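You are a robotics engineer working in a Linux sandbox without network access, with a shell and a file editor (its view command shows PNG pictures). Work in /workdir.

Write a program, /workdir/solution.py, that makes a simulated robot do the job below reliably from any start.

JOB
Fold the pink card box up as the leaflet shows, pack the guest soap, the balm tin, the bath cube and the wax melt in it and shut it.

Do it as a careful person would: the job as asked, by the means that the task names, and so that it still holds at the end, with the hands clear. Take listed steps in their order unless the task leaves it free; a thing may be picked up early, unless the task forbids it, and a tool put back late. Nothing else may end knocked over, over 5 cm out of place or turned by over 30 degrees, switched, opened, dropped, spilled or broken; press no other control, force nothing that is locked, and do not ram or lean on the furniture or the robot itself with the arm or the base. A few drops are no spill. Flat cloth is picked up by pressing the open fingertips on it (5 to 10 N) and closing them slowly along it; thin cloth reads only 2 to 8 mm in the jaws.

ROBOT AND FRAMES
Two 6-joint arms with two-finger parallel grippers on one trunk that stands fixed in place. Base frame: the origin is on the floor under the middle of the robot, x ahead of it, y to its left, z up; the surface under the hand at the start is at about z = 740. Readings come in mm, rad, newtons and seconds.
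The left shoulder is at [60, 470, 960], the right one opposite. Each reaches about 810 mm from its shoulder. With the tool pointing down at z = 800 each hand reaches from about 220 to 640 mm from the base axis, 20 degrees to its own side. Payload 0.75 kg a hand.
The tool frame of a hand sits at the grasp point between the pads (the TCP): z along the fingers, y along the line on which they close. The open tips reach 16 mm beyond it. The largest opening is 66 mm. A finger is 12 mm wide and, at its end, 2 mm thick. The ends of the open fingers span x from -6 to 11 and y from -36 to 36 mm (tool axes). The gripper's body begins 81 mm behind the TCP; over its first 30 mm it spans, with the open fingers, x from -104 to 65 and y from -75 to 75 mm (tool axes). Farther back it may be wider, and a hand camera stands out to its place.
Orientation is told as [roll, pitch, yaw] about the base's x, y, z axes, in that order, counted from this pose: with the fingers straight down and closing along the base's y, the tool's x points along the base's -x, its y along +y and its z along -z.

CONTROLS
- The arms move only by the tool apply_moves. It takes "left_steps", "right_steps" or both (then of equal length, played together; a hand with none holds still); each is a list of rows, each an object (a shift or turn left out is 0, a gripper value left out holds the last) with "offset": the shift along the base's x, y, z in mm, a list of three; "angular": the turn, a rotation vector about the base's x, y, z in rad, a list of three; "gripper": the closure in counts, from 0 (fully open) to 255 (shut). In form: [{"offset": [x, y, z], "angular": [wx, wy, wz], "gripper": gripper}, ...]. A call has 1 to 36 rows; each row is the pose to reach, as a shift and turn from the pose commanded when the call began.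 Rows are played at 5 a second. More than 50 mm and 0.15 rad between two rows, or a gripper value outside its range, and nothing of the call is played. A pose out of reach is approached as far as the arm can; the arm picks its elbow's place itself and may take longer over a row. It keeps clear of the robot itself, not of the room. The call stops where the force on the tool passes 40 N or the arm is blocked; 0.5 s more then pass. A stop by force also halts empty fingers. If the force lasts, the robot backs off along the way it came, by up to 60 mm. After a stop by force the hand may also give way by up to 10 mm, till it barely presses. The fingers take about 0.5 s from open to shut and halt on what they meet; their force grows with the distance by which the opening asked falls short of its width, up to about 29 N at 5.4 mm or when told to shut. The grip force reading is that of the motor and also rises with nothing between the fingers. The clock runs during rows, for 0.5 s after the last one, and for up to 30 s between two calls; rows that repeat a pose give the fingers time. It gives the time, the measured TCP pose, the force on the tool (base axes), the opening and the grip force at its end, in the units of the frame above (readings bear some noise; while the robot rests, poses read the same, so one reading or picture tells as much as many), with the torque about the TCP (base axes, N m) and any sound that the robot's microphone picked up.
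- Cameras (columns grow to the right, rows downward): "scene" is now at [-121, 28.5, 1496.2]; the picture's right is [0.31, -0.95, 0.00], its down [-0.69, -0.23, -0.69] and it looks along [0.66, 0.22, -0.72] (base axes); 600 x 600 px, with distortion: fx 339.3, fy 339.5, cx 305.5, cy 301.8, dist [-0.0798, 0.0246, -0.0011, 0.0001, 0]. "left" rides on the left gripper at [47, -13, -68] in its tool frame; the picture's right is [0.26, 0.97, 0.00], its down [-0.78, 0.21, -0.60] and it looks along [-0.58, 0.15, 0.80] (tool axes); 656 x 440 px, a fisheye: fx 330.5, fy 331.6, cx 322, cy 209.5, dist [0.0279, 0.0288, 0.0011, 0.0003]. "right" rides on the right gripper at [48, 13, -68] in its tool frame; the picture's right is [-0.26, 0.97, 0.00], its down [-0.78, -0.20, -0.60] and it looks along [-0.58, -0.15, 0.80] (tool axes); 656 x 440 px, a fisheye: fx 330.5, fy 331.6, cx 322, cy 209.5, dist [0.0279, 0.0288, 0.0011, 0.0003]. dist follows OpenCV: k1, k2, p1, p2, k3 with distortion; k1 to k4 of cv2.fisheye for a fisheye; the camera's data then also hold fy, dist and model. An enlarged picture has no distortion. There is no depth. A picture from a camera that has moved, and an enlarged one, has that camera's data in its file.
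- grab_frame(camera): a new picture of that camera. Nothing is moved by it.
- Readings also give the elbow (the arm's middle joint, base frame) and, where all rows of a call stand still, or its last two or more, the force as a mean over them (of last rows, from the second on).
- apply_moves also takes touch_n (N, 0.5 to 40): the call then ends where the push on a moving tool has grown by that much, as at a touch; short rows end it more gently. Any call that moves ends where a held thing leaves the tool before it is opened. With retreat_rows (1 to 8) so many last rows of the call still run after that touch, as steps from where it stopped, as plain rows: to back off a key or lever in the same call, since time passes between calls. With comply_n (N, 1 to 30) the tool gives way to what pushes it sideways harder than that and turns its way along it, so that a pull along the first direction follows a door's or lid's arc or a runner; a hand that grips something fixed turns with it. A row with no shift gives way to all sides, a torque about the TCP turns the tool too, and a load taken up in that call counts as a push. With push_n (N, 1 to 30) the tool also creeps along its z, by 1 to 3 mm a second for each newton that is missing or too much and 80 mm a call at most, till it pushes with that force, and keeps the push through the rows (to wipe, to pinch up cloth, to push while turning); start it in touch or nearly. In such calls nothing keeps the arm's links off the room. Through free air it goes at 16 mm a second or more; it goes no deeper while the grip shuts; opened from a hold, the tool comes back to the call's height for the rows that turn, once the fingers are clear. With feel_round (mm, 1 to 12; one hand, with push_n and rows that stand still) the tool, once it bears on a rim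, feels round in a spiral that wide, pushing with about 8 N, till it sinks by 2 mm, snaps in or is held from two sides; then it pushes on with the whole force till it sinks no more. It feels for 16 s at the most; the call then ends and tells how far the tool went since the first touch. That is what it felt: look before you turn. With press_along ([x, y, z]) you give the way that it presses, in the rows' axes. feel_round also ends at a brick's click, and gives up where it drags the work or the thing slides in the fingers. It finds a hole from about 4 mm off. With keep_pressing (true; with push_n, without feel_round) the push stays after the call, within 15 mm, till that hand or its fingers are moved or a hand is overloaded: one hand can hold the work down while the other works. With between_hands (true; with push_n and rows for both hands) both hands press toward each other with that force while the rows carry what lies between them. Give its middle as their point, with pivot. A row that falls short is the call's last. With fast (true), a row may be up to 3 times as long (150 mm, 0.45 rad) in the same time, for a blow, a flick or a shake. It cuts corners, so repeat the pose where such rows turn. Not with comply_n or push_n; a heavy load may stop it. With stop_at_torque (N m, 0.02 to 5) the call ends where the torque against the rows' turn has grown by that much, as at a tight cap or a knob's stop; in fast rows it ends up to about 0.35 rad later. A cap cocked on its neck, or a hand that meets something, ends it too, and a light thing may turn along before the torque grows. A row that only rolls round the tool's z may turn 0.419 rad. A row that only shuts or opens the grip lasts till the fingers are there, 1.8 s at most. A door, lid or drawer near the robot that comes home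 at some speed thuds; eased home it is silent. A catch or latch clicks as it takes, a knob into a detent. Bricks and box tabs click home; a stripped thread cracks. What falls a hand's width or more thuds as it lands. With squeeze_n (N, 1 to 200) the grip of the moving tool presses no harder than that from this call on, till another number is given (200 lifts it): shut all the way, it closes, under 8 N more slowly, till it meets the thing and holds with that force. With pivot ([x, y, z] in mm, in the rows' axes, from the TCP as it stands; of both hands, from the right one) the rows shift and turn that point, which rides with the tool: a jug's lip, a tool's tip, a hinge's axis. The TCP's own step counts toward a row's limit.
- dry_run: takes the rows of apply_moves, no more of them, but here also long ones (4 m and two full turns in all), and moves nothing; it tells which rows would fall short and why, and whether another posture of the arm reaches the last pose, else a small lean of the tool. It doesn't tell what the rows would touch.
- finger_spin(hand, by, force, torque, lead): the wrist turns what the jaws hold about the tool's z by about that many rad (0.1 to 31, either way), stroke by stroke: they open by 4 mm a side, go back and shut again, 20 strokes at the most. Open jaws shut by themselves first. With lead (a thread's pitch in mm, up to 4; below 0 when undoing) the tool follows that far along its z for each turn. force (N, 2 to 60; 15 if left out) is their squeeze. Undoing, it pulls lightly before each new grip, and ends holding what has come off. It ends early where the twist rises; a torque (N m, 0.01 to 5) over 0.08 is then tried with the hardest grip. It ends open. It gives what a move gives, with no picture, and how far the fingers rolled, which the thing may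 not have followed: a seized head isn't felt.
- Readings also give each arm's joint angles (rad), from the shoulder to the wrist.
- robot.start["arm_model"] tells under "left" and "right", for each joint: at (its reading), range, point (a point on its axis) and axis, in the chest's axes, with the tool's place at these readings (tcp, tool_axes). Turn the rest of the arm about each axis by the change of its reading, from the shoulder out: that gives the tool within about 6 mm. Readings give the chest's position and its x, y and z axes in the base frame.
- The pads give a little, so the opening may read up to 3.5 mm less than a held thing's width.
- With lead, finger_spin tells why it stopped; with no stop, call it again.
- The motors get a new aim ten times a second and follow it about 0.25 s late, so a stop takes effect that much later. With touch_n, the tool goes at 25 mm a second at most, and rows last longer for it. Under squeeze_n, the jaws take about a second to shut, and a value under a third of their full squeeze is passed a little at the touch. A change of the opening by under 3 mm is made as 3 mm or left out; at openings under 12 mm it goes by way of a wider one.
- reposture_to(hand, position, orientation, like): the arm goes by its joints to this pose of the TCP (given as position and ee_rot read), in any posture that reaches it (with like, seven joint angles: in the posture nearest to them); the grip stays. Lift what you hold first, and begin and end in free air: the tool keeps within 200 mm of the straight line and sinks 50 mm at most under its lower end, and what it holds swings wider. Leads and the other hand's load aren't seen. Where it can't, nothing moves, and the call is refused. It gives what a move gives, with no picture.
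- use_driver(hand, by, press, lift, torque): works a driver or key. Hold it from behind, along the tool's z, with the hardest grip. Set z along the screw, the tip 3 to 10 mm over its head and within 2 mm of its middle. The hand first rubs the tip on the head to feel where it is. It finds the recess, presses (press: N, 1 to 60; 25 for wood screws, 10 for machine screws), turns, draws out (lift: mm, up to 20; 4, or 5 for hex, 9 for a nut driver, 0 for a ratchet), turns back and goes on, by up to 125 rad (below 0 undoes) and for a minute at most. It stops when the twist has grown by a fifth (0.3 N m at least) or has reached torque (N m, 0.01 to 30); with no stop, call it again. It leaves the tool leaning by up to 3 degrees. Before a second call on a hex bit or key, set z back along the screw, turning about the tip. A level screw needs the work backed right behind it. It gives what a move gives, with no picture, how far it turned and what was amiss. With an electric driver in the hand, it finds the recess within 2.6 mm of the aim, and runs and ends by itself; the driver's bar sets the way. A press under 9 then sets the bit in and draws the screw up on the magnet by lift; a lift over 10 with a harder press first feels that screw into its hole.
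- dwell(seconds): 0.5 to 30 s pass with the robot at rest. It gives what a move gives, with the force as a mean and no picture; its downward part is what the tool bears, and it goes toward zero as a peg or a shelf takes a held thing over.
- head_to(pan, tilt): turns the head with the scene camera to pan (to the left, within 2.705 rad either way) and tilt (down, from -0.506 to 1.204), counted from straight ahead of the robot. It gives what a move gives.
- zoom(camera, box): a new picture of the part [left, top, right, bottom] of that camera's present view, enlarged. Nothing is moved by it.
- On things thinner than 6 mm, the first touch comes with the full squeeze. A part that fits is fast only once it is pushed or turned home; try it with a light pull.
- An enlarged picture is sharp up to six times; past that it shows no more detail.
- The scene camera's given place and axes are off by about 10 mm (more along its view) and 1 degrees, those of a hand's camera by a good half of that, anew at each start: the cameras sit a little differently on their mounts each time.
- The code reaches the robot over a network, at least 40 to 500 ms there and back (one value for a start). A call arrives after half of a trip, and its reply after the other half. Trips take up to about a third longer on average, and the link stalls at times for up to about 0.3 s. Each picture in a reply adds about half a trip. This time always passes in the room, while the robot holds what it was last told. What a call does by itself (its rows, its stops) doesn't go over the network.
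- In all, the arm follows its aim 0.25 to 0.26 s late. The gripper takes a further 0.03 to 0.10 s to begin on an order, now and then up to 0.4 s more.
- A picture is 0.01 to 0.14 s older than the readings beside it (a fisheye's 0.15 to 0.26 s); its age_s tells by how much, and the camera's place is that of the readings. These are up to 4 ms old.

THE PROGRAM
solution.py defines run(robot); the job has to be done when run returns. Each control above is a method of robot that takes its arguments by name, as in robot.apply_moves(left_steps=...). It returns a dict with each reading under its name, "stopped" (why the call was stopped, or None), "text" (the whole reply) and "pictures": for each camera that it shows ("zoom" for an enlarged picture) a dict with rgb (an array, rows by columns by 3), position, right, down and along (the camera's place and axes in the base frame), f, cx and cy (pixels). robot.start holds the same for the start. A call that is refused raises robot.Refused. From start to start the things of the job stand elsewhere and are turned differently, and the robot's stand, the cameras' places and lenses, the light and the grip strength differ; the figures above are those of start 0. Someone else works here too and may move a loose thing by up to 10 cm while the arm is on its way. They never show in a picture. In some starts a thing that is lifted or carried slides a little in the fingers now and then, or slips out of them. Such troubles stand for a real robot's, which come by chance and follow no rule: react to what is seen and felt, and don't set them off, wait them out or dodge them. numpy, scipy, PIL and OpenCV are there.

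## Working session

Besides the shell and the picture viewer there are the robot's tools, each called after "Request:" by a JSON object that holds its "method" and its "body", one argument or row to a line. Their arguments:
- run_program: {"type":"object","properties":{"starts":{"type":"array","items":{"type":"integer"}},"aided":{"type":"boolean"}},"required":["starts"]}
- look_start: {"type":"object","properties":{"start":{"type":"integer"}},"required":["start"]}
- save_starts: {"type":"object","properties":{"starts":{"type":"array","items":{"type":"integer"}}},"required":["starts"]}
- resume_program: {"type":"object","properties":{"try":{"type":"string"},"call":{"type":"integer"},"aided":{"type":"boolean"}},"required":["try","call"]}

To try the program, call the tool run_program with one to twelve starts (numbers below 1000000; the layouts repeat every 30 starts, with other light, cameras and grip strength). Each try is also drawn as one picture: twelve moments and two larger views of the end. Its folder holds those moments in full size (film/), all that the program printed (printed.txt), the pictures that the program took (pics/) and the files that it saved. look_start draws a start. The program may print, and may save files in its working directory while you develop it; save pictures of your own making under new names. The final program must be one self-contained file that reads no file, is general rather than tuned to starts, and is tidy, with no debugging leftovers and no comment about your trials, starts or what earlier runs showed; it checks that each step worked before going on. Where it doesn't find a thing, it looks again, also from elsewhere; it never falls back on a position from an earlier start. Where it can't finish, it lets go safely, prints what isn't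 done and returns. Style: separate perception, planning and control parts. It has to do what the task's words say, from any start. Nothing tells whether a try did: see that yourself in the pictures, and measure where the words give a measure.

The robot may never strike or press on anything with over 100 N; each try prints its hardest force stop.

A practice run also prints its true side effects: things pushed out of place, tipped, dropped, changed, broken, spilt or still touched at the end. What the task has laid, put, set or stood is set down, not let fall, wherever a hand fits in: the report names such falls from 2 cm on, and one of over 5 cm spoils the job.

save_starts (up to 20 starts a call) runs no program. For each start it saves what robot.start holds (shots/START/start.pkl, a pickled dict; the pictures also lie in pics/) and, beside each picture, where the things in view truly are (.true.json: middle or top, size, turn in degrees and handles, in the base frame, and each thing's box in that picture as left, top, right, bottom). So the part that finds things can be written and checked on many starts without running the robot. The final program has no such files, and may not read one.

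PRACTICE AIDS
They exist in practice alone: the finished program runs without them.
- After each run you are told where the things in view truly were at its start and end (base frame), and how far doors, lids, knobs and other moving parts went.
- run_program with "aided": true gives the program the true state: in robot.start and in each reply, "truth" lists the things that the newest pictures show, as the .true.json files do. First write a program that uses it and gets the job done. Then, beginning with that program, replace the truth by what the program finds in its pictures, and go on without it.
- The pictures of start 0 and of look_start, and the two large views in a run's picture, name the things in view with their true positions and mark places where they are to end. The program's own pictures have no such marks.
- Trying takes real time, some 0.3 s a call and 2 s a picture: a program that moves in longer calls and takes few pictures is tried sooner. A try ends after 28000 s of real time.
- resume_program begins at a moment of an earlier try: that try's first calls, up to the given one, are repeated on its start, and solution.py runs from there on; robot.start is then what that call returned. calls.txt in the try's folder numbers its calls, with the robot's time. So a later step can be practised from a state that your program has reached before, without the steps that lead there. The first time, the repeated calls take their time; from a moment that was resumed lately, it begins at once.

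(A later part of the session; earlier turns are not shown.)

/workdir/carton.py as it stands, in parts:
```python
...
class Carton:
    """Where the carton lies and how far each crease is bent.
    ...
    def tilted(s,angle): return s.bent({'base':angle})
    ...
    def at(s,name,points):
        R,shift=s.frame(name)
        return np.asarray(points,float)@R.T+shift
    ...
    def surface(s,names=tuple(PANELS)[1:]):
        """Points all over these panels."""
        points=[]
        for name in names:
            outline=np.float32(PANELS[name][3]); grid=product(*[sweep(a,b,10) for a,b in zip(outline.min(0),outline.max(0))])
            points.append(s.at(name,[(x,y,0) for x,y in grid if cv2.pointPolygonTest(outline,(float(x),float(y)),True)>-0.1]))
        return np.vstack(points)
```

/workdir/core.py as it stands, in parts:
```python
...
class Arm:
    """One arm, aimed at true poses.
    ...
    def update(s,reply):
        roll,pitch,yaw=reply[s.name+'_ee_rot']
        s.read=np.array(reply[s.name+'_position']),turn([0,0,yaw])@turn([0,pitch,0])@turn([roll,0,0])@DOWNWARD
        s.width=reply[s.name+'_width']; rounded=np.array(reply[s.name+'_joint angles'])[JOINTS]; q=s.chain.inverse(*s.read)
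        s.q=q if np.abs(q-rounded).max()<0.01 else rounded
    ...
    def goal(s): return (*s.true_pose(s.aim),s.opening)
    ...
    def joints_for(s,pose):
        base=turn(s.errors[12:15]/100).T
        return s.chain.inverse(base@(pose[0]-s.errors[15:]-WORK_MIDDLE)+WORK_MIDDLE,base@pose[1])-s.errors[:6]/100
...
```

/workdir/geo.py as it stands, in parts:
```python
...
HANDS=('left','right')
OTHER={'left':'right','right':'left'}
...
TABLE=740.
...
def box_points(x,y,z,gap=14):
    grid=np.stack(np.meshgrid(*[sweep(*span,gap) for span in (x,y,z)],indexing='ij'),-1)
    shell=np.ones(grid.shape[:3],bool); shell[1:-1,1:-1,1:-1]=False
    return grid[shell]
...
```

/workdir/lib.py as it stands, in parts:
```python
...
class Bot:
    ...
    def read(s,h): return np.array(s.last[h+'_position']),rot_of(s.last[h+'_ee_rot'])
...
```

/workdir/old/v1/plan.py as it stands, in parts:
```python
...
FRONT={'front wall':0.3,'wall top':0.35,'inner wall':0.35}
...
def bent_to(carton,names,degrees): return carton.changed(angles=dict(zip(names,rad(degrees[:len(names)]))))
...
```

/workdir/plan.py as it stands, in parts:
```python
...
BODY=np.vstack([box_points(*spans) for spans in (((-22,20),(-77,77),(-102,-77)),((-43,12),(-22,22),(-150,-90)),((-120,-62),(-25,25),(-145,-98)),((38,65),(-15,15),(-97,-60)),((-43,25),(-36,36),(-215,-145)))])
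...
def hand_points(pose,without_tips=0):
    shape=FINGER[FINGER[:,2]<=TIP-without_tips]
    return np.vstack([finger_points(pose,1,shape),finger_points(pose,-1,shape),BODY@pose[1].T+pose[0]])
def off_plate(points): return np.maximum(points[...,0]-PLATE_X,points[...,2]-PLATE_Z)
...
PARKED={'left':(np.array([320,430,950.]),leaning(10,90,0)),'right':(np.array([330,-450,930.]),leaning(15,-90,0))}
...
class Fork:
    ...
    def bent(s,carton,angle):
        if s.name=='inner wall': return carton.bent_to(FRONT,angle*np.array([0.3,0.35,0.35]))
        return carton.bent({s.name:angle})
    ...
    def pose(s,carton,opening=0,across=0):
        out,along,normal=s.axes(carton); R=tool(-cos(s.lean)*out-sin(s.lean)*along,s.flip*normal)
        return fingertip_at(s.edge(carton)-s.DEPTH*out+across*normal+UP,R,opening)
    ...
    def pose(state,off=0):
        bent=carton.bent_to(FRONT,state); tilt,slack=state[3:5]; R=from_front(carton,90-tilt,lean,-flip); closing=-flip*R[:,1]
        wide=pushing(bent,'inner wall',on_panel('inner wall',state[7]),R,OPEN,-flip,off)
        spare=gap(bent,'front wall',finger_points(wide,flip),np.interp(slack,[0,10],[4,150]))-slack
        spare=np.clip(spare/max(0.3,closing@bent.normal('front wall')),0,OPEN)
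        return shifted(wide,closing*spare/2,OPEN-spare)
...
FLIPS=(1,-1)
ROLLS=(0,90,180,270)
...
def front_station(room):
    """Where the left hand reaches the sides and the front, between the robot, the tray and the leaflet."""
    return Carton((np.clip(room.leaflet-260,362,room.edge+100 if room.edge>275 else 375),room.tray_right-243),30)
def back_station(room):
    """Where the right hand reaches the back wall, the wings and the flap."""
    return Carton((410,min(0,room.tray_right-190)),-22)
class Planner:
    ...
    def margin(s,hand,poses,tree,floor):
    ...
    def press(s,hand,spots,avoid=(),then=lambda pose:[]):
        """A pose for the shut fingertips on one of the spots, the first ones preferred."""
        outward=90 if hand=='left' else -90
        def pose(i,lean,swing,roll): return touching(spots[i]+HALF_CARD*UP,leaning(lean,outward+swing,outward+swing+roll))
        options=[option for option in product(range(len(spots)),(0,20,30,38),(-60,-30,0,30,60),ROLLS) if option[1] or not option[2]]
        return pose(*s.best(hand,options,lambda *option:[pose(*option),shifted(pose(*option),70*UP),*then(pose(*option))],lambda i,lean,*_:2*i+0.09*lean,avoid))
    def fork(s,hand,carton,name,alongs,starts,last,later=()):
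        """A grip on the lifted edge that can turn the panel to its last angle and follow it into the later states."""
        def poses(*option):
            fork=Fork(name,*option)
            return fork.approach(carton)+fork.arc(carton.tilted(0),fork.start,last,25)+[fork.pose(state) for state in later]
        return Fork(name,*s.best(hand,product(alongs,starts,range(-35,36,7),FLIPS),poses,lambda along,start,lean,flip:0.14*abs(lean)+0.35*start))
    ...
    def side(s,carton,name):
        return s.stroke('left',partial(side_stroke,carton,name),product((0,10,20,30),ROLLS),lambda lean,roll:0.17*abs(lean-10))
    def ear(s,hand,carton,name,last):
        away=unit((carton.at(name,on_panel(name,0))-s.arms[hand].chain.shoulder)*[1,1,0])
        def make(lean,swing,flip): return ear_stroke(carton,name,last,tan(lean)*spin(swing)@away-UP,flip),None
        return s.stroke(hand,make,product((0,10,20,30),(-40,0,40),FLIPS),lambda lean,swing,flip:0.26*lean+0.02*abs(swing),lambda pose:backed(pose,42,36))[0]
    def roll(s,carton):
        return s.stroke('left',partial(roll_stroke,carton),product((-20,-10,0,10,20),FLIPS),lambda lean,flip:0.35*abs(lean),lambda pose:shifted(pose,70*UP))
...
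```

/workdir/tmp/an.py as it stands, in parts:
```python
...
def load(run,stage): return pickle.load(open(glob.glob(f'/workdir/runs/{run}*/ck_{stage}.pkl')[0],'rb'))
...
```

```bash
cd /workdir; cat vision.py tracker.py
```

```text
from carton import *
'## Perception: pictures'
def blurred(image,sigma): return cv2.GaussianBlur(image.astype(np.float32),(0,0),sigma)
def sample(image,pixels):
    """Image values at (column, row) places; 0 outside the image."""
    return map_coordinates(image,pixels.reshape(-1,2).T[::-1],order=1).reshape(pixels.shape[:-1])
def given_camera(picture): return np.array([picture[key] for key in ('right','down','along')]).T,np.array(picture['position'])
class View:
    """A picture, the axes and position of its camera, and where it shows pink card (1), something else (-1) or the dark robot (0)."""
    def __init__(s,picture,camera=None):
        s.picture=picture; s.axes,s.position=s.camera=camera or given_camera(picture)
        s.rgb=blurred(picture['rgb'],0.8); red,green,blue=cv2.split(s.rgb); bright=np.percentile(red,90)
        s.pink=(red+blue-2*green)/(red+green+blue+30)
        dark=(red<0.28*bright)|((red<0.5*bright)&(red-blue<0.1*bright))
        dark=cv2.morphologyEx(dark.astype(np.uint8),cv2.MORPH_OPEN,np.ones((5,5)))
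        s.clear=1-cv2.dilate(dark,np.ones((7,7))).astype(np.float32)
        s.card=np.where(blue>red,-1,np.clip((s.pink-0.035)/0.03,-1,1))*s.clear
    def project(s,points,camera=None):
        axes,position=camera or s.camera; picture=s.picture; lens=picture.get('dist')
        x,y,z=np.moveaxis((np.asarray(points,float)-position)@axes,-1,0)
        if picture.get('model')=='fisheye':
            radius=np.hypot(x,y)+1e-9; angle=np.arctan2(radius,z); scale=angle*np.polyval([*lens[::-1],1],angle**2)/radius
        else:
            scale=1/np.maximum(z,1)
            if lens is not None: scale=scale*np.polyval([lens[1],lens[0],1],np.minimum((x*x+y*y)*scale**2,3))
        return np.stack([picture['f']*x*scale+picture['cx'],picture.get('fy',picture['f'])*y*scale+picture['cy']],-1)
    def against(s,wood):
        """Brightness and hue (two logarithms), both relative to the colour of the table."""
        red,green,blue=cv2.split((s.rgb+4)/np.float32(wood+4))
        return green,np.dstack([np.log(red/green),np.log(blue/green)])
class TopView:
    """A square grid on a level plane, on which shapes are sought."""
    def __init__(s,view,middle,reach,cell,z):
        span=np.arange(-reach,reach+cell/2,cell); s.cell=cell
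        s.points=np.stack(np.meshgrid(middle[0]+span,middle[1]+span,[z],indexing='ij'),-1)[:,:,0]; s.pixels=view.project(s.points)
    def of(s,image): return sample(image,s.pixels).astype(np.float32)
    def stamp(s,outlines,yaw,radius):
        half=int(radius/s.cell); shape=np.zeros((2*half+1,)*2,np.uint8)
        for outline in outlines:
            corners=(np.array(outline)@spin(yaw)[:2,:2].T)[:,::-1]/s.cell+half
            cv2.fillPoly(shape,[np.int32(corners*16)],1,shift=4)
        return shape.astype(np.float32)
    def best_match(s,layers,yaws):
        """The score, place and yaw at which the layers' images agree most with their templates."""
        best=(-np.inf,None,None)
        for yaw in yaws:
            scores=sum(cv2.matchTemplate(image,template,cv2.TM_CCORR) for image,template in layers(yaw))
            _,score,_,(column,row)=cv2.minMaxLoc(scores); half=(len(s.points)-len(scores))//2
            if score>best[0]: best=(score,s.points[row+half,column+half],float(yaw))
        return best
def ringed(shape,width):
    """A template that counts for a shape and against the ring round it."""
    template=2*shape-cv2.dilate(shape,np.ones((2*width+1,)*2))
    return template/np.abs(template).sum()
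def along_lines(corners,gap):
    """Points on a polyline in a panel, each with the line's direction."""
    corners=np.pad(np.array(corners,float),((0,0),(0,1))); points,ways=[],[]
    for a,b in zip(corners,corners[1:]):
        count=int(np.linalg.norm(b-a)/gap); points+=[a+(b-a)*(i+0.5)/count for i in range(count)]; ways+=[unit(b-a)]*count
    return np.reshape(points,(-1,3)),np.reshape(ways,(-1,3))
'## Perception: the flat blank as a target for calibration'
HALF_RIM=[[(0,188.3),(35,188.3),(37,191.2),(69,191.2),(71,188.3),(92,188.3),(94,132.5),(97.5,132.5),(97.5,82)],
 [(99.5,80),(99.5,138),(136.5,138),(146,118.5),(146,78.2),(147.7,78.2),(147.7,-78.2),(146,-78.2),(146,-116),(136,-136),(99.5,-136),(99.5,-80)],
 [(96.5,-82),(96.5,-132.6),(92,-132.6)],
 [(93,-139),(102,-141.5),(112,-149),(123,-163),(135.5,-186),(135.5,-262),(92,-278),(92,-285.7),(87,-285.7),(76.5,-327.6),(0,-327.6)],
 [(35,73),(72,73),(72,77.3),(35,77.3),(35,73)]]
'# How large the errors of an arm tend to be.'
ERROR_SPREAD=np.array([1,1,1,2.5,2.5,5,.7,.7,.7,4,4,4,.4,.4,.4,3,3,3])
def blank_rim(blank):
    """Points on the rim of the flat blank's upper face, and the outward direction at each."""
    points,ways=(np.vstack(part) for part in zip(*[along_lines(line,4.3) for line in HALF_RIM]))
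    points,outward=(np.vstack([half,half*[-1,1,1]]) for half in (points,np.cross(UP,ways)))
    return blank.at('base',points+HALF_CARD*UP),outward@blank.axes.T
def find_blank(view,middle,reach,yaws):
    """The flat blank that best matches the pink of the view, and how well it does (up to 1)."""
    top=TopView(view,middle,reach+350,4,TABLE+2*HALF_CARD); outlines=[outline for *_,outline in PANELS.values()]
    table=np.percentile(top.of(np.clip(view.pink,-0.1,0.1)+1-view.clear)[87:-87,87:-87],10)
    image=top.of(blurred(np.clip((view.pink-np.clip(table,-0.08,-0.03)-0.065)/0.04,-1,1)*view.clear,0.7))
    score,place,yaw=top.best_match(lambda yaw:[(image,ringed(top.stamp(outlines,yaw,350),3))],yaws)
    return Carton(place,yaw),score
def find_rim(view,camera,points,outward,reach):
    """Where the pink ends near each projected point: the pixels, their normals, and which of them were found."""
    pixels=view.project(points,camera); along=view.project(points+0.5*np.cross(outward,UP),camera)-pixels
    along/=np.linalg.norm(along,axis=1)[:,None]; normals=along[:,::-1]*[-1,1]
    normals*=np.sign(((view.project(points+0.5*outward,camera)-pixels)*normals).sum(1))[:,None]
    offsets=np.arange(-reach-2,reach+2.01,0.5); lines=pixels[:,None]+normals[:,None]*offsets[:,None]; colour=view.rgb@np.float32([1,-2,1])
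    profiles=np.mean([sample(colour,lines+aside*along[:,None]) for aside in (-1.5,0,1.5)],0)
    drop=-2*gaussian_filter1d(profiles,1.5,axis=1,order=1); peak=(drop*np.exp(-0.5*(offsets/reach)**2))[:,5:-5].argmax(1)+5
    before,top,after=(drop[np.arange(len(points)),peak+k] for k in (-1,0,1))
    found=pixels+normals*(offsets[peak]+0.5*np.clip(0.5*(before-after)/(before-2*top+after-1e-6),-1,1))[:,None]
    in_the_open=np.min([sample(view.clear,found+k*normals) for k in (-3,0,3)],0)>0.9
    return found,normals,in_the_open&(top>4)
def moved_along(camera,old,new):
    """The camera that sees the new blank as this one sees the old."""
    R=new.axes@old.axes.T
    return R@camera[0],new.centre+R@(camera[1]-old.centre)
def sight_blank(view,blank):
    """The camera that lays the blank's rim on the picture and the weights of its six values, or None if the rim does not fit."""
    seen,_=find_blank(view,blank.place,60,blank.yaw+np.arange(-9,10,1.5)); camera=moved_along(view.camera,seen,blank)
    points,outward=blank_rim(blank)
    def changed(by): return turn(by[:3]/100)@camera[0],camera[1]+by[3:]
    def misses(by): return np.r_[((view.project(points,changed(by))-found)*normals).sum(1)[usable],by*0.01*reach]
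    for reach in (20,12,7,4,3,3):
        found,normals,usable=find_rim(view,camera,points,outward,reach)
        fit=least_squares(misses,np.zeros(6),loss='cauchy',f_scale=max(0.4,reach/6),max_nfev=15); camera=changed(fit.x)
    if (np.abs(fit.fun[:-6])<1).sum()<max(70,0.75*usable.sum()): return None
    spread=np.linalg.inv(fit.jac.T@fit.jac)+np.diag([0.01]*3+[0.1]*3)
    return camera,np.linalg.cholesky(np.linalg.inv(spread)).T
def calibrate(arms,sightings,blank):
    """Sets each arm's errors so that its camera stands where the sightings put it, and tells where the blank lies then."""
    def unpack(x): return dict(zip(HANDS,x[3:].reshape(2,-1)*ERROR_SPREAD)),Carton(blank.place+x[:2],blank.yaw+x[2])
    def misses(x):
        errors,placed=unpack(x); parts=[]
        for hand,q,picture,(axes,position),weights in sightings:
            model=moved_along(arms[hand].camera(picture,q,errors[hand]),placed,blank)
            parts.append(weights@np.r_[100*turn_vector(model[0]@axes.T),model[1]-position])
        return np.concatenate([*parts,x[3:]])
    while min(sum(sighting[0]==hand for sighting in sightings) for hand in HANDS)>=4:
        fit=least_squares(misses,np.zeros(3+2*len(ERROR_SPREAD)),loss='soft_l1',ftol=1e-4)
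        worst=np.abs(fit.fun[:6*len(sightings)]).reshape(-1,6).max(1); log('  calibration',worst)
        if worst.max()<5:
            errors,placed=unpack(fit.x)
            for hand in HANDS: arms[hand].errors=errors[hand]
            return placed
        del sightings[worst.argmax()]
    raise Setback('the hand cameras did not see the blank well')
'## Perception: the room and the treats'
'# The middle and the spread of each hue.'
HUES={'white':((-0.14,0.31),0.17),'tray':((0.16,0.12),0.25),'guest soap':((0.3,0.95),0.4),'balm tin':((-0.14,0.31),0.17),'bath cube':((-1.1,0.25),0.6),'wax melt':((0.03,-0.7),0.4)}
def likeness(hue,name):
    middle,spread=HUES[name]
    return np.clip(2.5-2*np.linalg.norm(hue-middle,axis=2)/spread,0,1)
def table_colour(view,blank):
    """The colour round the flat blank."""
    points,outward=blank_rim(blank); pixels=view.project(points+20*outward); pixels=pixels[sample(view.card,pixels)<-0.9]
    return np.array([np.percentile(sample(channel,pixels),60) for channel in cv2.split(view.rgb)])
def patches(mask):
    """For each cell of the mask, the size of the patch that it is a part of."""
    _,labels,stats,_=cv2.connectedComponentsWithStats(mask.astype(np.uint8))
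    return stats[labels,cv2.CC_STAT_AREA]*(labels>0)
class Room:
    """The table's near edge, the tray, the foot of the leaning leaflet, and points on what the hands must keep off."""
    def __init__(s,view,blank):
        top=TopView(view,(500,0),700,5,TABLE); x,y,_=np.moveaxis(top.points,-1,0)
        light,hue=view.against(table_colour(view,blank)); brightness=top.of(light)
        table=(brightness>0.58)&(top.of(np.linalg.norm(hue,axis=2))<0.14)
        share=(table|(top.of(view.card)>0.5))[:,abs(y[0])<400].mean(1)
        s.edge=x[(np.convolve(share,[1]*8+[-1]*8,'same')*(x[:,0]<400)).argmax(),0]
        brown=np.where(brightness<0.72,top.of(likeness(hue,'tray'))*(brightness>0.22),-1)*(x>s.edge)*(x<800)
        _,middle,s.tray_yaw=top.best_match(lambda yaw:[(np.float32(brown),ringed(top.stamp([rectangle(*TRAY)],yaw,200),4))],range(0,180,2))
        s.tray=lowered(view,middle,-8); s.tray_right=(s.tray[1]+rectangle(*TRAY)@spin(s.tray_yaw)[1,:2]).min()
        white=patches(cv2.morphologyEx(np.uint8((top.of(likeness(hue,'white'))>0.5)&(brightness>0.8)&(x>s.edge)),cv2.MORPH_CLOSE,np.ones((3,3))))
        sheet=white==white.max(); s.leaflet=x[sheet].min(); span=y[sheet&(x<s.leaflet+80)]
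        leaflet=[(s.leaflet+0.65*rise,along,TABLE+rise) for rise in range(0,280,14) for along in sweep(span.min(),span.max(),14)]
        known=(s.off_tray(top.points)<35)|(blank.distance(top.points)<25)|((x>s.leaflet-10)&(y>span.min()-90)&(y<span.max()+90))
        other=patches(cv2.morphologyEx(np.uint8(~table&~known&(x>s.edge+20)&(x<900)),cv2.MORPH_OPEN,np.ones((3,3))))>150
        s.obstacles=np.vstack([leaflet,*[top.points[::3,::3][other[::3,::3]]+rise*UP for rise in (25,55,85)]])
    def off_tray(s,points):
        """How far outside the tray's rim the points lie."""
        return (np.abs((points-s.tray)@spin(s.tray_yaw))[...,:2]-np.divide(TRAY,2)).max(-1)
def lowered(view,point,by):
    """The point that looks the same but lies this much lower."""
    ray=point-view.position
    return point-by*ray/ray[2]
def find_treat(view,wood,room,name,middle,reach):
    """The point that a treat stands on and its yaw, from its coloured top and white label, or None."""
    length,width,height=TREATS[name]; top=TopView(view,middle,reach+45,1.5,TRAY_FLOOR+height); light,hue=view.against(wood)
    maps={kind:top.of(likeness(hue,kind)*np.clip(5*light-(2.5 if kind in ('white','balm tin') else 0.5),0,1)) for kind in ('white',*TREATS)}
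    foreign=sum(image for kind,image in maps.items() if kind not in (name,'balm tin'))
    def layers(yaw):
        label=top.stamp([rectangle(0.76*length,0.7*width)],yaw,45); face=top.stamp([top_of(name)],yaw,45)
        frame,ring=face-label,cv2.dilate(face,np.ones((7,7)))-face
        return [(maps['white'],label/label.sum()),(maps[name],frame/frame.sum()),(foreign,-ring/ring.sum())]
    score,place,yaw=top.best_match(layers,[0] if name=='balm tin' else range(0,180,4)); log('    treat',name,place,yaw,'%.2f'%score)
    if score<1.05: return None
    return lowered(view,place,0 if room.off_tray(place)<0 else TRAY_FLOOR-TABLE)-height*UP,yaw
from tracker import *
'## Perception: the cameras'
class Eyes:
    """Takes the pictures and keeps what was learnt from them."""
    def __init__(s,robot,arms):
        s.robot,s.arms=robot,arms; s.room=None; s.treats={}; s.wood={}
    def picture(s,camera): return s.robot.grab_frame(camera=camera)['pictures'][camera]
    def close_view(s,points,border):
        """The scene camera's picture, enlarged round the points."""
        pixels=s.wide.project(points); limits=np.array(s.wide.rgb.shape[1::-1])
        size=int(min(np.ptp(pixels,axis=0).max()+2*border*s.wide.picture['f']/950,limits.min()))
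        left,top=map(int,np.clip((pixels.min(0)+pixels.max(0)-size)/2,0,limits-size))
        picture=s.robot.zoom(camera='scene',box=[left,top,left+size,top+size])['pictures']['zoom']
        return View(picture,s.wide.camera)
    def register(s,blank):
        """Sets the scene camera so that it sees the flat blank in this place."""
        sighting=sight_blank(s.close_view(blank_rim(blank)[0],60),blank)
        if not sighting: raise Setback('the outline of the blank was not found')
        s.wide=View(s.wide.picture,sighting[0])
    def first_look(s):
        """The blank and the room, to within a few centimetres."""
        for pan in (0.05,-0.3,0.4):
            s.robot.head_to(pan=pan,tilt=0.87); s.wide=View(s.picture('scene'))
            blank,score=find_blank(s.wide,(420,-60),240,range(-180,180,3))
            if score>0.4:
                s.register(blank)
                return blank,Room(s.wide,blank)
        raise Setback('the blank is not in sight')
    def sight(s,hand,blank):
        view=View(s.picture(hand)); sighting=sight_blank(view,blank)
        return [(hand,s.arms[hand].q,view.picture,*sighting)] if sighting else []
    def settle(s,sightings,blank):
        """Calibrates all three cameras, if the blank has lain still, and gives its true place."""
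        rim=blank_rim(blank)[0]; before=s.wide.project(rim); s.register(blank)
        if np.abs(s.wide.project(rim)-before).max()>0.6: raise Setback('the blank has moved')
        colours=[table_colour(View(picture,camera),blank) for hand,_,picture,camera,_ in sightings if hand=='left']
        placed=calibrate(s.arms,sightings,blank); s.wide=View(s.wide.picture,moved_along(s.wide.camera,blank,placed))
        s.wood={'scene':table_colour(s.wide,placed),'left':np.median(colours,0)}; s.room=Room(s.wide,placed)
        return placed
    def track(s,expected,loose):
        return track(s.close_view(expected.surface(),45),expected,loose)
    def find_treats(s,carton):
        """On the tray, in the box or near them."""
        s.treats={}; places=np.vstack([s.room.tray+np.outer((-150,150),spin(s.room.tray_yaw)[:,0]),carton.surface(['base'])])
        middle=(places.min(0)+places.max(0))/2
        for border in (70,220):
            view=s.close_view(places,border)
            for name in TREATS:
                found=s.treats.get(name) or find_treat(view,s.wood['scene'],s.room,name,middle,np.abs(places-middle).max()+border)
                if found: s.treats[name]=found
            if len(s.treats)==len(TREATS): break
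    def check_treat(s,name):
        """With the left hand's camera, from just above it."""
        arm=s.arms['left']; picture=s.picture('left'); view=View(picture,arm.camera(picture,arm.q))
        found=find_treat(view,s.wood['left'],s.room,name,s.treats[name][0],40)
        if not found: raise Setback(f'the {name} is not where it was')
        s.treats[name]=found
def track(view,expected,loose): return expected
```

```bash
cd /workdir; cat dev.py fake.py l.sh mont.py
```

```text
# dev only: call counting, checkpoints, truth
import pickle,os,glob,time,traceback
import job,vision
from job import *
NAMES={'right side':'near side','left side':'far side','right front ear':'near front ear','left front ear':'far front ear','right back ear':'near back ear','left back ear':'far back ear','right lid wing':'near wing','left lid wing':'far wing','lid flap':'flap'}
SHORT={'base':'tilt','front wall':'F','wall top':'T','inner wall':'I','back wall':'B','lid':'L','flap':'P',**{k:''.join(w[0] for w in k.split()) for k in PANELS if k[:3] in('far','nea')}}
PIVOT={'near wing':(-92.1,-209.3),'far wing':(92.1,-209.3)}
class Counted:
    def __init__(s,robot,n=0): s.robot=robot; s.n=n; s.start=robot.start; s.Refused=robot.Refused; s.truth=None; s.time=0
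    def __getattr__(s,k):
        f=getattr(s.robot,k)
        def g(**kw):
            s.n+=1; r=f(**kw); s.time=r.get('time_s',s.time)
            if k in('zoom','grab_frame'): s.truth=r.get('truth')
            for l in r['text'].split('\n'):
                if k=='apply_moves' and not l.startswith(('left_','right_','time_s','chest','head pan','stops so far')) and 'joints allow' not in l and l: log('  text:',l[:200])
            return r
        return g
def from_truth(truth,old):
    """-> carton, names seen"""
    ang=dict(old.angles); P=[];Q=[]
    T={NAMES.get(t['name'][14:],t['name'][14:]):t for t in truth if t['name'].startswith('pink card box')}
    for k,t in T.items():
        if 'now' in t: ang[k]=t['now']
    c=Carton((0,0),0,{**ang,'base':0})
    for k,t in T.items():
        if k=='': P.append(c.centre); Q.append(t['centre'])
        elif 'pivot' in t and (PANELS[k][0]=='base' or PANELS[k][0] in T): P.append(c.at(PANELS[k][0],[*PIVOT.get(k,PANELS[k][1]),0])); Q.append(t['pivot'])
    if len(P)<4: return old.bent(ang),set(T)
    P=np.array(P,float)-c.centre;Q=np.array(Q,float); U,_,V=np.linalg.svd((Q-Q.mean(0)).T@(P-P.mean(0))); R=U@np.diag([1,1,np.linalg.det(U@V)])@V
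    t=Q.mean(0)-R@P.mean(0); yaw=np.degrees(np.arctan2(R[1,0],R[0,0])); tilt=np.degrees(np.arcsin(R[2,1])); tilt=tilt if tilt>3.5 else 0
    c=Carton((0,0),yaw,{**ang,'base':tilt}); c=c.moved(t[:2]-c.centre[:2],yaw); c.lift=t[2]-c.centre[2]
    return c,set(T)
def show(c,old=None):
    return f"({c.place[0]:.0f},{c.place[1]:.0f},{c.yaw:.1f}) "+' '.join(f"{SHORT[k]}={v:.0f}" for k,v in c.angles.items() if abs(v-(old.angles[k] if old else 0))>1.4)
def differ(a,b):
    d=a.place-b.place; dy=wrap(a.yaw-b.yaw)
    return (f"d({d[0]:.1f},{d[1]:.1f},{dy:.1f}) " if np.abs(d).max()>1.5 or abs(dy)>.7 else '')+' '.join(f"{SHORT[k]}{v-b.angles[k]:+.0f}" for k,v in a.angles.items() if abs(v-b.angles[k])>(2.5 if k in('lid','base') else 4))
class DevEyes(Eyes):
    use_truth=False; gauge=None; last=None; true=None
    def close_view(s,*a):
        s.view=Eyes.close_view(s,*a); return s.view
    def settle(s,*a):
        c=Eyes.settle(s,*a); r=s.room
        log('  room edge',r.edge,'leaflet',r.leaflet,'tray',r.tray,r.tray_yaw,'right %.0f'%r.tray_right,show(c))
        if s.robot.truth: s.gauge=(from_truth(s.robot.truth,c)[0],c); s.true=c; log('  gauge',differ(*s.gauge))
        return c
    def truly(s,expected):
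        a,b=s.gauge; t,seen=from_truth(s.robot.truth,s.true.bent({k:expected.angles[k] for k in expected.angles if s.last is None or expected.angles[k]!=s.last.angles[k]}))
        s.true=t if len(seen)<3 else t.moved(b.place+spin(b.yaw-a.yaw)[:2,:2]@(t.place-a.place),t.yaw+b.yaw-a.yaw); return s.true,seen
    def track(s,expected,loose):
        if getattr(s.robot.robot,'fake',0): return expected
        t0=time.time()
        if s.use_truth: s.close_view(expected.surface(),45); c=None
        else: c=Eyes.track(s,expected,loose)
        view=s.view; t=seen=None
        if s.robot.truth and s.gauge: t,seen=s.truly(expected); c=c or t
        with open('looks.pkl','ab') as f: pickle.dump(dict(n=s.robot.n,picture={k:v for k,v in view.picture.items() if k!='rgb'},camera=view.camera,expected=expected,loose=list(loose),true=t,seen=seen,got=c,hands={h:(*a.true_pose(a.q),a.width) for h,a in s.arms.items()}),f)
        log('   ',s.robot.n,show(c,s.last),('| ERR '+differ(c,t) if t and differ(c,t) else ''),getattr(c,'note','')); s.last=c
        return c
def spy(s):
    if s.eyes.gauge: s.robot_.zoom(camera='scene',box=[150,150,450,450]); log('      spy',' '.join(f"{t['name'][14:]}={t['now']:.0f}" for t in s.robot_.truth if t['name'][14:] in('back wall','lid','lid flap')))
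job.Eyes=DevEyes
def link(j,robot): j.robot_=j.motion.robot=j.eyes.robot=robot
def run(robot,first=0,last=99,src=None,truth=False,spying=False):
    robot=Counted(robot); DevEyes.use_truth=truth
    if spying: job.spy=spy
    if src: j=pickle.load(open(glob.glob(f'/workdir/runs/{src}*/ck_{first}.pkl')[0],'rb')); robot.n=j.n
    else: j=Job(robot)
    for i,step in enumerate([*j.steps(),None] if 0 else each(j)):
        if i<first: continue
        j.n=robot.n; link(j,None); j.eyes.view=None; pickle.dump(j,open(f'ck_{i}.pkl','wb')); link(j,robot)
        log('==',i,'call',robot.n,'t',robot.time)
        if i==last or step is None: break
        try: step()
        except Unfinished as e: log('!! UNFINISHED',e); j.get_clear(); break
        except Exception: log(traceback.format_exc()); raise
def each(j):
    yield from j.steps()
    yield None
# offline dry run with a perfectly tracking arm (checks reach and typos):  fake.py LAYOUT...
import sys,pickle,os; sys.path.insert(0,'/workdir')
import dev,job,geo
from dev import *
from core import *
from scipy.spatial.transform import Rotation as Rot
class Fake:
    fake=1
    class Refused(Exception): pass
    def __init__(s,n):
        s.start=pickle.load(open(f'/workdir/shots/{n}/start.pkl','rb')); s.r=dict(s.start,text='',stopped=None,time_s=0)
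        s.a={h:Arm(h,s.start) for h in HANDS}; s.cmd={h:s.a[h].sent for h in HANDS}; s.soft=0
    def apply_moves(s,**k):
        s.soft=k.get('squeeze_n',s.soft)
        for h in HANDS:
            if h+'_steps' not in k: continue
            p0,R0=s.cmd[h]; a=s.a[h]; row=k[h+'_steps'][-1]; p,R=p0+row['offset'],turn(row['angular'])@R0; a.q=a.chain.inverse(p,R)
            assert all(0<=r['gripper']<=255 for r in k[h+'_steps'])
            s.cmd[h]=(p,R); a.q=a.q+SAG*a.chain.weight(a.q); q=np.zeros(7); q[JOINTS]=a.q; p,R=a.chain.forward(a.q)[:2]
            s.r[h+'_joint angles']=q; s.r[h+'_position']=p; s.r[h+'_ee_rot']=Rot.from_matrix(R@DOWNWARD.T).as_euler('xyz'); s.r[h+'_width']=max(38 if s.soft==16 else 2,66*(1-row['gripper']/255)); n=len(k[h+'_steps'])
        s.r['time_s']=round(s.r['time_s']+.2*n+.8,1)
        return dict(s.r,text='heard: click, click' if s.soft==9 else '')
    def dwell(s,**k): return dict(s.r)
def layout(n):
    import json
    st=pickle.load(open(f'/workdir/shots/{n}/start.pkl','rb')); L=pickle.load(open('/workdir/tmp/layouts2.pkl','rb')); return L[n]
def dry(n,last=99):
    blank,room,treats=layout(n)
    def survey(s): s.park(*HANDS); s.carton=blank; s.eyes.room=room; s.plan.obstacles=room.obstacles; s.eyes.treats=dict(treats); [s.plan.tour(h,blank) for h in HANDS]
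    Job.survey=survey; DevEyes.find_treats=lambda s,c:0; DevEyes.check_treat=lambda s,n:0
    geo._log=None; dev.run(Fake(n),last=last)
if __name__=='__main__':
    for n in map(int,sys.argv[1:]):
        os.makedirs(f'/workdir/tmp/f{n}',exist_ok=True); os.chdir(f'/workdir/tmp/f{n}'); t=time.time()
        try: dry(n)
        except Exception: traceback.print_exc()
        step=0; out=[]
        for l in open('log.txt'):
            w=l.split()
            if w[0]=='==': step=w[1]; T=w[-1]
            elif w[0]=='plan' and int(w[-1])<8: out.append(f'{step}{w[1][0]}:{w[-1]}')
            elif w[0]=='!!': out.append(f"{step}:{' '.join(w[1:])}".replace('SETBACK the ','').replace(' hand has',''))
        print(n,'T',T,'cpu %.0f'%(time.time()-t),' | '.join(dict.fromkeys(out)),flush=True)
d=$(ls -d /workdir/runs/* | sort -t/ -k4 -n | tail -1); echo $d
cat $d/log.txt | tr '\n' '~' | sed 's/~    lag/ lag/g; s/\(w [0-9.]*\)~    \([0-9]\)/\1 \2/g' | tr '~' '\n' | sed 's/ tilt(-*0,-*0)//; s/  */ /g; s/\[ /[/g; s/ \]/]/g'
import sys,glob,os
from PIL import Image, ImageDraw
# mont.py RUN [cols] [size] [from] [to] [filter]
run=sys.argv[1]
d=sorted(glob.glob(f'/workdir/runs/{run}*'))[-1] if run!='last' else sorted(glob.glob('/workdir/runs/*'),key=lambda p:(int(os.path.basename(p).split('_')[0]),p))[-1]
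cols=int(sys.argv[2]) if len(sys.argv)>2 else 4; S=int(sys.argv[3]) if len(sys.argv)>3 else 400
fs=[f for f in sorted(glob.glob(d+'/pics/*.png'),key=lambda f:int(os.path.basename(f).split('_')[0])) if not os.path.basename(f).startswith('000')]
if len(sys.argv)>6: fs=[f for f in fs if any(k in os.path.basename(f) for k in sys.argv[6].split(','))]
if len(sys.argv)>5: fs=fs[int(sys.argv[4]):int(sys.argv[5]) or None]
W=Image.new('RGB',(cols*S,((len(fs)+cols-1)//cols)*S))
for i,f in enumerate(fs):
    im=Image.open(f).convert('RGB'); im.thumbnail((S,S),Image.LANCZOS) if max(im.size)>S else None
    ImageDraw.Draw(im).text((3,3),os.path.basename(f)[:-4],fill=(255,255,0))
    W.paste(im,((i%cols)*S,(i//cols)*S))
W.save('/workdir/tmp/a.png'); print(d,len(fs))
```

```bash
cd /workdir; export OMP_NUM_THREADS=1 OPENBLAS_NUM_THREADS=1; (python3 fake.py $(seq 0 2 28) > tmp/fa.txt 2>&1 &) ; timeout 560 python3 fake.py $(seq 1 2 29) > tmp/fb.txt 2>&1; sleep 5; cat tmp/fa.txt tmp/fb.txt | sort -n | cut -c1-220; python3 -c "
import pickle,sys
sys.path.insert(0,'.')
from dev import *
L=pickle.load(open('tmp/layouts2.pkl','rb'))
for n in range(30):
    b,r,t=L[n]; print(n,b.place.round(),round(b.yaw),'edge',r.edge,'leaf',round(r.leaflet),'tr',round(r.tray_right),r.tray[:2].round(),round(r.tray_yaw),'S1',front_station(r).place.round(),'S2',back_station(r).place.round())
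"
```

```text
0 T 515.0 cpu 7 
1 T 526.2 cpu 9 4l:7 | 6l:2 | 19l:7
2 T 49.6 cpu 2 3l:0 | 3:left hand cannot reach | 3:UNFINISHED folding the near side
3 T 513.4 cpu 9 4l:2 | 6l:6 | 19l:4
4 T 218.8 cpu 4 4l:1 | 6l:-1 | 9l:-1 | 9:left hand cannot reach | 9:UNFINISHED folding the front wall and wall top and inner wall
5 T 504.2 cpu 7 9l:5 | 19l:7
6 T 547.6 cpu 7 4l:7 | 6l:2
7 T 386.8 cpu 8 4l:1 | 6l:4 | 9l:1 | 19:left no room | 19:UNFINISHED packing the treats
8 T 3.6 cpu 1 1:left no room | 1:UNFINISHED moving the carton into reach
9 T 525.4 cpu 7 
10 T 514.4 cpu 7 9l:5 | 19l:7
11 T 526.0 cpu 8 4l:2 | 6l:6
12 T 122.2 cpu 2 4:left no room | 4:UNFINISHED folding the near side
13 T 523.2 cpu 8 
14 T 155.4 cpu 3 4l:1 | 6:left no room | 6:UNFINISHED folding the near front ear
15 T 511.6 cpu 6 4l:2 | 6l:6 | 19l:5
16 T 209.8 cpu 4 4l:2 | 6l:5 | 9:left no room | 9:UNFINISHED folding the front wall and wall top and inner wall
17 T 155.8 cpu 3 4l:1 | 6:left no room | 6:UNFINISHED folding the near front ear
18 T 514.6 cpu 8 3l:7 | 9l:4 | 19l:7
19 T 521.4 cpu 8 3l:6
20 T 49.4 cpu 1 3l:1 | 3:left hand cannot reach | 3:UNFINISHED folding the near side
21 T 48.6 cpu 2 3l:5 | 3:left hand cannot reach | 3:UNFINISHED folding the near side
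22 T 52.2 cpu 1 3l:5 | 3:left hand cannot reach | 3:UNFINISHED folding the near side
23 T 521.8 cpu 8 4l:7 | 6l:6
24 T 518.4 cpu 5 3l:6
25 T 108.2 cpu 3 4l:-1 | 4:route left (60, 0) -14 | 4:left hand cannot reach | 4:route left (30, 0) -9 | 4:route left (150, 0) -11 | 4:UNFINISHED folding the near side
26 T 517.4 cpu 6 3l:6
27 T 47.4 cpu 2 3l:5 | 3:left hand cannot reach | 3:UNFINISHED folding the near side
28 T 47.8 cpu 1 3l:5 | 3:left hand cannot reach | 3:UNFINISHED folding the near side
29 T 507.4 cpu 8 4l:2 | 6l:3 | 19l:2 | 19l:1
0 [493. -20.] 9 edge 300.0 leaf 660 tr 207 [488. 282.] 176 S1 [400. -36.] S2 [410.   0.]
1 [468.  -6.] -8 edge 255.0 leaf 630 tr 251 [424. 322.] 178 S1 [370.   8.] S2 [410.   0.]
2 [438. -58.] -11 edge 305.0 leaf 690 tr 202 [543. 277.] 176 S1 [405. -41.] S2 [410.   0.]
3 [418. -46.] -6 edge 250.0 leaf 640 tr 182 [439. 267.] 8 S1 [375. -61.] S2 [410.  -8.]
4 [ 402. -102.] 3 edge 255.0 leaf 630 tr 152 [429. 228.] 176 S1 [370. -91.] S2 [410. -38.]
5 [441. -62.] 22 edge 300.0 leaf 680 tr 177 [484. 267.] 10 S1 [400. -66.] S2 [410. -13.]
6 [420. -54.] -28 edge 250.0 leaf 630 tr 207 [444. 277.] 2 S1 [370. -36.] S2 [410.   0.]
7 [408. -66.] 0 edge 255.0 leaf 650 tr 157 [488. 233.] 176 S1 [375. -86.] S2 [410. -33.]
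8 [ 289. -251.] -55 edge 230.0 leaf 385 tr -126 [523.  35.] 56 S1 [ 362. -369.] S2 [ 410. -316.]
9 [462. -11.] 6 edge 300.0 leaf 690 tr 202 [479. 277.] 4 S1 [400. -41.] S2 [410.   0.]
10 [436. -37.] -4 edge 300.0 leaf 700 tr 177 [493. 262.] 172 S1 [400. -66.] S2 [410. -13.]
11 [440. -47.] -20 edge 250.0 leaf 635 tr 187 [439. 272.] 172 S1 [375. -56.] S2 [410.  -3.]
12 [406. -98.] -19 edge 250.0 leaf 615 tr 142 [439. 213.] 178 S1 [ 362. -101.] S2 [410. -48.]
13 [438. -22.] 19 edge 300.0 leaf 685 tr 222 [498. 287.] 0 S1 [400. -21.] S2 [410.   0.]
14 [395. -88.] 19 edge 250.0 leaf 620 tr 152 [429. 228.] 176 S1 [362. -91.] S2 [410. -38.]
15 [459. -57.] 6 edge 250.0 leaf 635 tr 187 [449. 257.] 2 S1 [375. -56.] S2 [410.  -3.]
16 [434. -85.] -13 edge 255.0 leaf 640 tr 153 [434. 218.] 0 S1 [375. -90.] S2 [410. -37.]
17 [ 472. -157.] 3 edge 255.0 leaf 615 tr 157 [434. 233.] 4 S1 [362. -86.] S2 [410. -33.]
18 [485.  -6.] -11 edge 300.0 leaf 675 tr 177 [488. 267.] 170 S1 [400. -66.] S2 [410. -13.]
19 [472. -44.] 4 edge 305.0 leaf 680 tr 202 [498. 272.] 2 S1 [405. -41.] S2 [410.   0.]
20 [463. -26.] -12 edge 300.0 leaf 685 tr 192 [473. 257.] 0 S1 [400. -51.] S2 [410.   0.]
21 [479. -20.] 7 edge 305.0 leaf 710 tr 192 [493. 262.] 178 S1 [405. -51.] S2 [410.   0.]
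22 [472.  -4.] -1 edge 300.0 leaf 670 tr 192 [474. 263.] 178 S1 [400. -51.] S2 [410.   0.]
23 [446.  29.] 2 edge 255.0 leaf 635 tr 237 [414. 322.] 172 S1 [375.  -6.] S2 [410.   0.]
24 [457. -28.] 9 edge 300.0 leaf 685 tr 187 [478. 257.] 2 S1 [400. -56.] S2 [410.  -3.]
25 [461. -90.] -7 edge 250.0 leaf 655 tr 152 [508. 228.] 176 S1 [375. -91.] S2 [410. -38.]
26 [461. -64.] 3 edge 300.0 leaf 705 tr 187 [478. 257.] 178 S1 [400. -56.] S2 [410.  -3.]
27 [432. -16.] 9 edge 300.0 leaf 680 tr 192 [503. 262.] 2 S1 [400. -51.] S2 [410.   0.]
28 [463. -28.] 18 edge 300.0 leaf 725 tr 192 [469. 267.] 176 S1 [400. -51.] S2 [410.   0.]
29 [415. -64.] -22 edge 250.0 leaf 650 tr 162 [444. 227.] 0 S1 [375. -81.] S2 [410. -28.]
```

```bash
cd /workdir; for n in 12 14 16 7 20 25; do echo "--- $n"; grep -v "^ *grip\|width" tmp/f$n/log.txt | awk '/^== /{s=$2} s>=3' | tail -12 | cut -c1-150; done
```

```text
--- 12
== 3 call 23 t 63.8
  plan right (0, 0, 0, 0) margin 30
  plan left (60, 52, 35, -1) margin 15
  plan right (45, 58, 35, 1) margin 24
== 4 call 43 t 122.2
  plan right (0, 20, 30, 0) margin 27
  !! SETBACK the left hand has no room
  plan right (0, 20, 30, 0) margin 27
  !! SETBACK the left hand has no room
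  plan right (0, 20, 30, 0) margin 27
  !! SETBACK the left hand has no room
!! UNFINISHED folding the near side
--- 14
== 4 call 39 t 106.2
  plan right (0, 20, 30, 0) margin 27
  plan left (10, 90) margin 1
== 5 call 49 t 132.0
  plan left (20, 0) margin 30
== 6 call 56 t 155.4
  !! SETBACK the left hand has no room
  plan right (0, 20, 30, 0) margin 27
  !! SETBACK the left hand has no room
  plan right (0, 20, 30, 0) margin 27
  !! SETBACK the left hand has no room
!! UNFINISHED folding the near front ear
--- 16
  plan left (20, -40, -1) margin 26
== 8 call 64 t 177.2
  plan right (0, 0, 0, 0) margin 30
  plan left (0, 52, -14, -1) margin 28
  plan right (0, 30, 30, 0) margin 20
== 9 call 78 t 209.8
  !! SETBACK the left hand has no room
  plan right (0, 20, 30, 0) margin 26
  !! SETBACK the left hand has no room
  plan right (0, 20, 30, 0) margin 26
  !! SETBACK the left hand has no room
!! UNFINISHED folding the front wall and wall top and inner wall
--- 7
== 19 call 141 t 386.8
  plan left (180, 90, 10, 1) margin 12
    held guest soap 38
    put 38 8.087754559671621
  !! SETBACK the left hand has no room
  !! SETBACK the left hand has no room
  !! SETBACK the left hand has no room
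  !! SETBACK the left hand has no room
  !! SETBACK the left hand has no room
  !! SETBACK the left hand has no room
  !! SETBACK the left hand has no room
!! UNFINISHED packing the treats
--- 20
== 3 call 19 t 49.4
  plan right (0, 0, 0, 0) margin 30
  plan left (60, 45, 35, -1) margin 1
  !! SETBACK the left hand cannot reach
  plan right (0, 0, 0, 0) margin 30
  plan left (60, 45, 35, -1) margin 1
  !! SETBACK the left hand cannot reach
  plan right (0, 0, 0, 0) margin 30
  plan left (60, 45, 35, -1) margin 1
  !! SETBACK the left hand cannot reach
!! UNFINISHED folding the near side
--- 25
  plan left (10, 90) margin -1
  !! route left (60, 0) -14
  !! SETBACK the left hand cannot reach
  plan right (0, 20, 30, 0) margin 27
  plan left (10, 90) margin -1
  !! route left (30, 0) -9
  !! SETBACK the left hand cannot reach
  plan right (0, 20, 30, 0) margin 27
  plan left (10, 90) margin -1
  !! route left (150, 0) -11
  !! SETBACK the left hand cannot reach
!! UNFINISHED folding the near side
```

```bash
cd /workdir; cat > tmp/st.py <<'EOF'
# margins of the station-1 operations over stations
import sys,pickle; sys.path.insert(0,'/workdir')
import geo; geo.log=lambda *a:0
from plan import *
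from core import *
import plan
plan.log=lambda *a:0
start=pickle.load(open('/workdir/shots/0/start.pkl','rb'))
arms={h:Arm(h,start) for h in HANDS}
def why(hand,poses,tree):
    arm=arms[hand]; best=(30,'')
    for i,p in enumerate(poses):
        q=arm.joints_for(p); ch=arm.chain
        c={'wr':150*(q[4]-.15),'el':150*(q[2]-ch.crook-.15),**{f'j{k}':150*min(ch.limits[k,1]-q[k],q[k]-ch.limits[k,0]) for k in range(6)}}
        pts=hand_points(p,20); c.update(pl=off_plate(pts).min()+5,tb=2.5*(pts[-len(BODY):,2].min()-TABLE-3),ob=1.5*(tree.query(pts)[0].min()-4))
        k=min(c,key=c.get)
        if c[k]<best[0]: best=(c[k],f'{k}@{i}/{len(poses)}')
    return best
class P(Planner):
    def best(s,hand,options,poses_for,cost,avoid=()):
        tree=cKDTree(np.vstack([s.obstacles,hand_points(s.arms[OTHER[hand]].goal()),*avoid])); top,chosen=-np.inf,None
        for option in options:
            m=s.margin(hand,poses_for(*option),tree,top)
            if m>top: top,chosen=m,option
            if top>=30: break
        s.out=(top,why(hand,poses_for(*chosen),tree)[1],chosen); return chosen
def setarm(h,pose): arms[h].aim=arms[h].q=arms[h].joints_for(pose); arms[h].opening=pose[2]
def evaluate(x,y,th,leaf,edge=250):
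    p=P(arms); p.obstacles=np.array([(leaf+.65*r,a,TABLE+r) for r in range(0,280,14) for a in range(-300,300,14)],float); c=Carton((x,y),th).bent({'lid':20}); out={}
    for h in HANDS: setarm(h,(*PARKED[h],0))
    raised=c.bent({'far side':56}).tilted(22)
    p.fork('left',c.tilted(9),'far side',[60],(45,52,58),108,[raised]); out['far']=p.out
    p.fork('right',raised,'near side',(25,45),(45,52,58),108); out['near']=p.out
    c=c.bent({'far side':56,'near side':55})
    setarm('right',p.press('right',[c.at('base',[0,-55,0])],[c.surface(),c.at('base',box_points((-150,150),(0,100),(100,200)))])); out['hold']=p.out
    p.side(c,'near side'); out['side']=p.out
    c=c.bent({'far side':90,'near side':90,'near front ear':-38,'far front ear':-38})
    p.ear('left',c,'near front ear',150); out['ear']=p.out
    p.ear('left',c,'far front ear',150); out['fear']=p.out
    c=c.bent({'near front ear':77,'far front ear':77}).bent_to(FRONT,(26,26,14))
    p.roll(c); out['roll']=p.out
    return out
if __name__=='__main__':
    for a in sys.argv[1:]:
        v=[float(t) for t in a.split(',')]; o=evaluate(*v)
        print(a,' '.join(f'{k}:{m:.0f}{w}{opt if m<15 else ""}' for k,(m,w,opt) in o.items() if m<25))
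EOF
python3 tmp/st.py 362,-100,30,615 362,-90,30,620 375,-90,30,640 400,-50,30,685 400,-66,30,680 385,-50,30,685 375,-60,30,640 362,-100,20,615 362,-100,10,615 362,-100,40,615 362,-70,30,615 362,-70,20,615 362,-70,10,615 400,-40,20,685 400,-40,40,685
```

```text
362,-100,30,615 far:15wr@5/8 near:24pl@0/7 side:-11pl@0/7(20, 270) ear:-9pl@1/10(10, 0, 1) roll:-9j1@7/9(-10, 1)
362,-90,30,620 far:14j1@7/8(60, 45, 28, -1) near:24pl@0/7 side:4pl@0/7(10, 90) ear:-4pl@1/10(10, -40, 1) roll:1ob@7/9(-10, 1)
375,-90,30,640 far:17wr@6/8 side:2j1@0/7(10, 90) ear:-1pl@1/10(10, 0, 1) roll:-5j1@7/9(-10, 1)
400,-50,30,685 far:5wr@6/8(60, 45, 35, -1) side:19pl@0/7 ear:14pl@1/10(0, -40, 1) roll:1ob@7/9(-10, 1)
400,-66,30,680 far:9wr@6/8(60, 45, 35, -1) side:18j1@0/7 ear:13pl@1/10(10, -40, 1) roll:1ob@7/9(-10, 1)
385,-50,30,685 far:23j1@7/8 side:6pl@0/7(10, 180) ear:14pl@1/10(0, -40, 1) roll:1ob@7/9(-10, 1)
375,-60,30,640 side:5pl@0/7(10, 270) ear:6pl@1/10(0, -40, 1) roll:1ob@7/9(-10, 1)
362,-100,20,615 far:-22el@7/8(60, 45, 35, -1) near:-11pl@1/7(45, 58, 35, 1) hold:25ob@0/2 side:3pl@0/7(10, 270) ear:2pl@1/10(0, -40, 1) fear:16j1@7/10 roll:-9wr@0/9(10, -1)
362,-100,10,615 far:-27j1@3/8(60, 58, 0, -1) near:-31pl@3/7(25, 58, 0, -1) hold:25ob@0/2 side:5pl@0/7(10, 270) ear:11pl@1/10(0, -40, 1) fear:-22el@8/10(0, -40, -1) roll:-5wr@2/9(10, 1)
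362,-100,40,615 hold:25ob@0/2 side:-15j1@0/7(20, 270) ear:-17pl@2/10(20, 40, 1) roll:0pl@1/9(-20, 1)
362,-70,30,615 near:24pl@0/7 side:4pl@0/7(10, 90) ear:-4pl@1/10(0, -40, 1) roll:1ob@7/9(-10, 1)
362,-70,20,615 far:-6wr@6/8(60, 45, 35, -1) near:-11pl@1/7(45, 58, 35, 1) hold:25ob@0/2 side:5ob@6/7(0, 270) ear:2pl@1/10(0, -40, 1) roll:3ob@7/9(-20, 1)
362,-70,10,615 far:-22el@7/8(60, 52, 35, 1) near:-31pl@3/7(25, 58, 0, -1) hold:25ob@0/2 side:5pl@0/7(0, 180) ear:11pl@1/10(0, -40, 1) fear:17j1@8/10 roll:-0ob@7/9(-10, 1)
400,-40,20,685 far:-22el@7/8(60, 45, 35, 1) hold:25ob@0/2 ear:14pl@1/10(0, -40, 1) roll:3ob@7/9(-20, 1)
400,-40,40,685 hold:25ob@0/2 side:14j1@0/7(10, 180) ear:14pl@1/10(0, -40, 1) roll:3ob@7/9(-20, 1)
```

```bash
cd /workdir; python3 - <<'EOF'
import re
t=open('plan.py').read()
t=t.replace("product((0,10,20,30),ROLLS),lambda lean,roll:0.17*abs(lean-10))","product((0,10,20,30),range(0,360,30)),lambda lean,roll:0.17*abs(lean-10))")
t=t.replace("product((0,10,20,30),(-40,0,40),FLIPS),lambda lean,swing,flip:0.26*lean+0.02*abs(swing)","product((0,10,20,30),range(-80,81,40),FLIPS),lambda lean,swing,flip:0.26*lean+0.02*abs(swing)")
open('plan.py','w').write(t)
EOF
python3 tmp/st.py 362,-80,30,615 362,-70,30,620 368,-70,27,620 375,-70,30,640 385,-70,30,655 395,-45,35,685 400,-45,35,685 400,-30,35,685 400,-45,30,685 390,-45,33,685 375,-30,30,640 375,10,30,640
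```

```text
362,-80,30,615 far:22j1@7/8 near:24pl@0/7 side:5pl@0/7(10, 150) ear:-4pl@1/10(0, -80, 1) roll:1ob@7/9(-10, 1)
362,-70,30,620 near:24pl@0/7 side:5pl@0/7(10, 150) ear:2j1@9/10(10, -80, 1) roll:1ob@7/9(-10, 1)
368,-70,27,620 far:7j1@7/8(60, 45, 28, -1) near:19pl@0/7 side:8pl@0/7(10, 150) ear:6pl@1/10(10, -80, 1) roll:2ob@7/9(-10, 1)
375,-70,30,640 far:18j1@7/8 side:9pl@0/7(10, 150) ear:6pl@1/10(0, -80, 1) roll:1ob@7/9(-10, 1)
385,-70,30,655 far:11wr@6/8(60, 45, 35, -1) side:10pl@0/7(10, 150) ear:13j1@9/10(0, -80, 1) roll:1ob@7/9(-10, 1)
395,-45,35,685 side:14pl@0/7(10, 180) ear:14pl@1/10(0, -80, 1) roll:2ob@7/9(-20, 1)
400,-45,35,685 side:19pl@0/7 ear:14pl@1/10(0, -80, 1) roll:2ob@7/9(-20, 1)
400,-30,35,685 side:19pl@0/7 ear:17pl@2/10 roll:2ob@7/9(-20, 1)
400,-45,30,685 far:10j1@7/8(60, 45, 28, -1) side:19pl@0/7 ear:16j1@9/10 roll:1ob@7/9(-10, 1)
390,-45,33,685 side:10pl@0/7(10, 150) ear:14j1@9/10(10, -80, 1) roll:0ob@7/9(-20, 1)
375,-30,30,640 far:23wr@6/8 side:9pl@0/7(0, 180) ear:12pl@1/10(10, -80, 1) roll:1ob@7/9(-10, 1)
375,10,30,640 side:9pl@0/7(0, 180) ear:12pl@1/10(10, -80, 1) roll:1ob@7/9(-10, 1)
```

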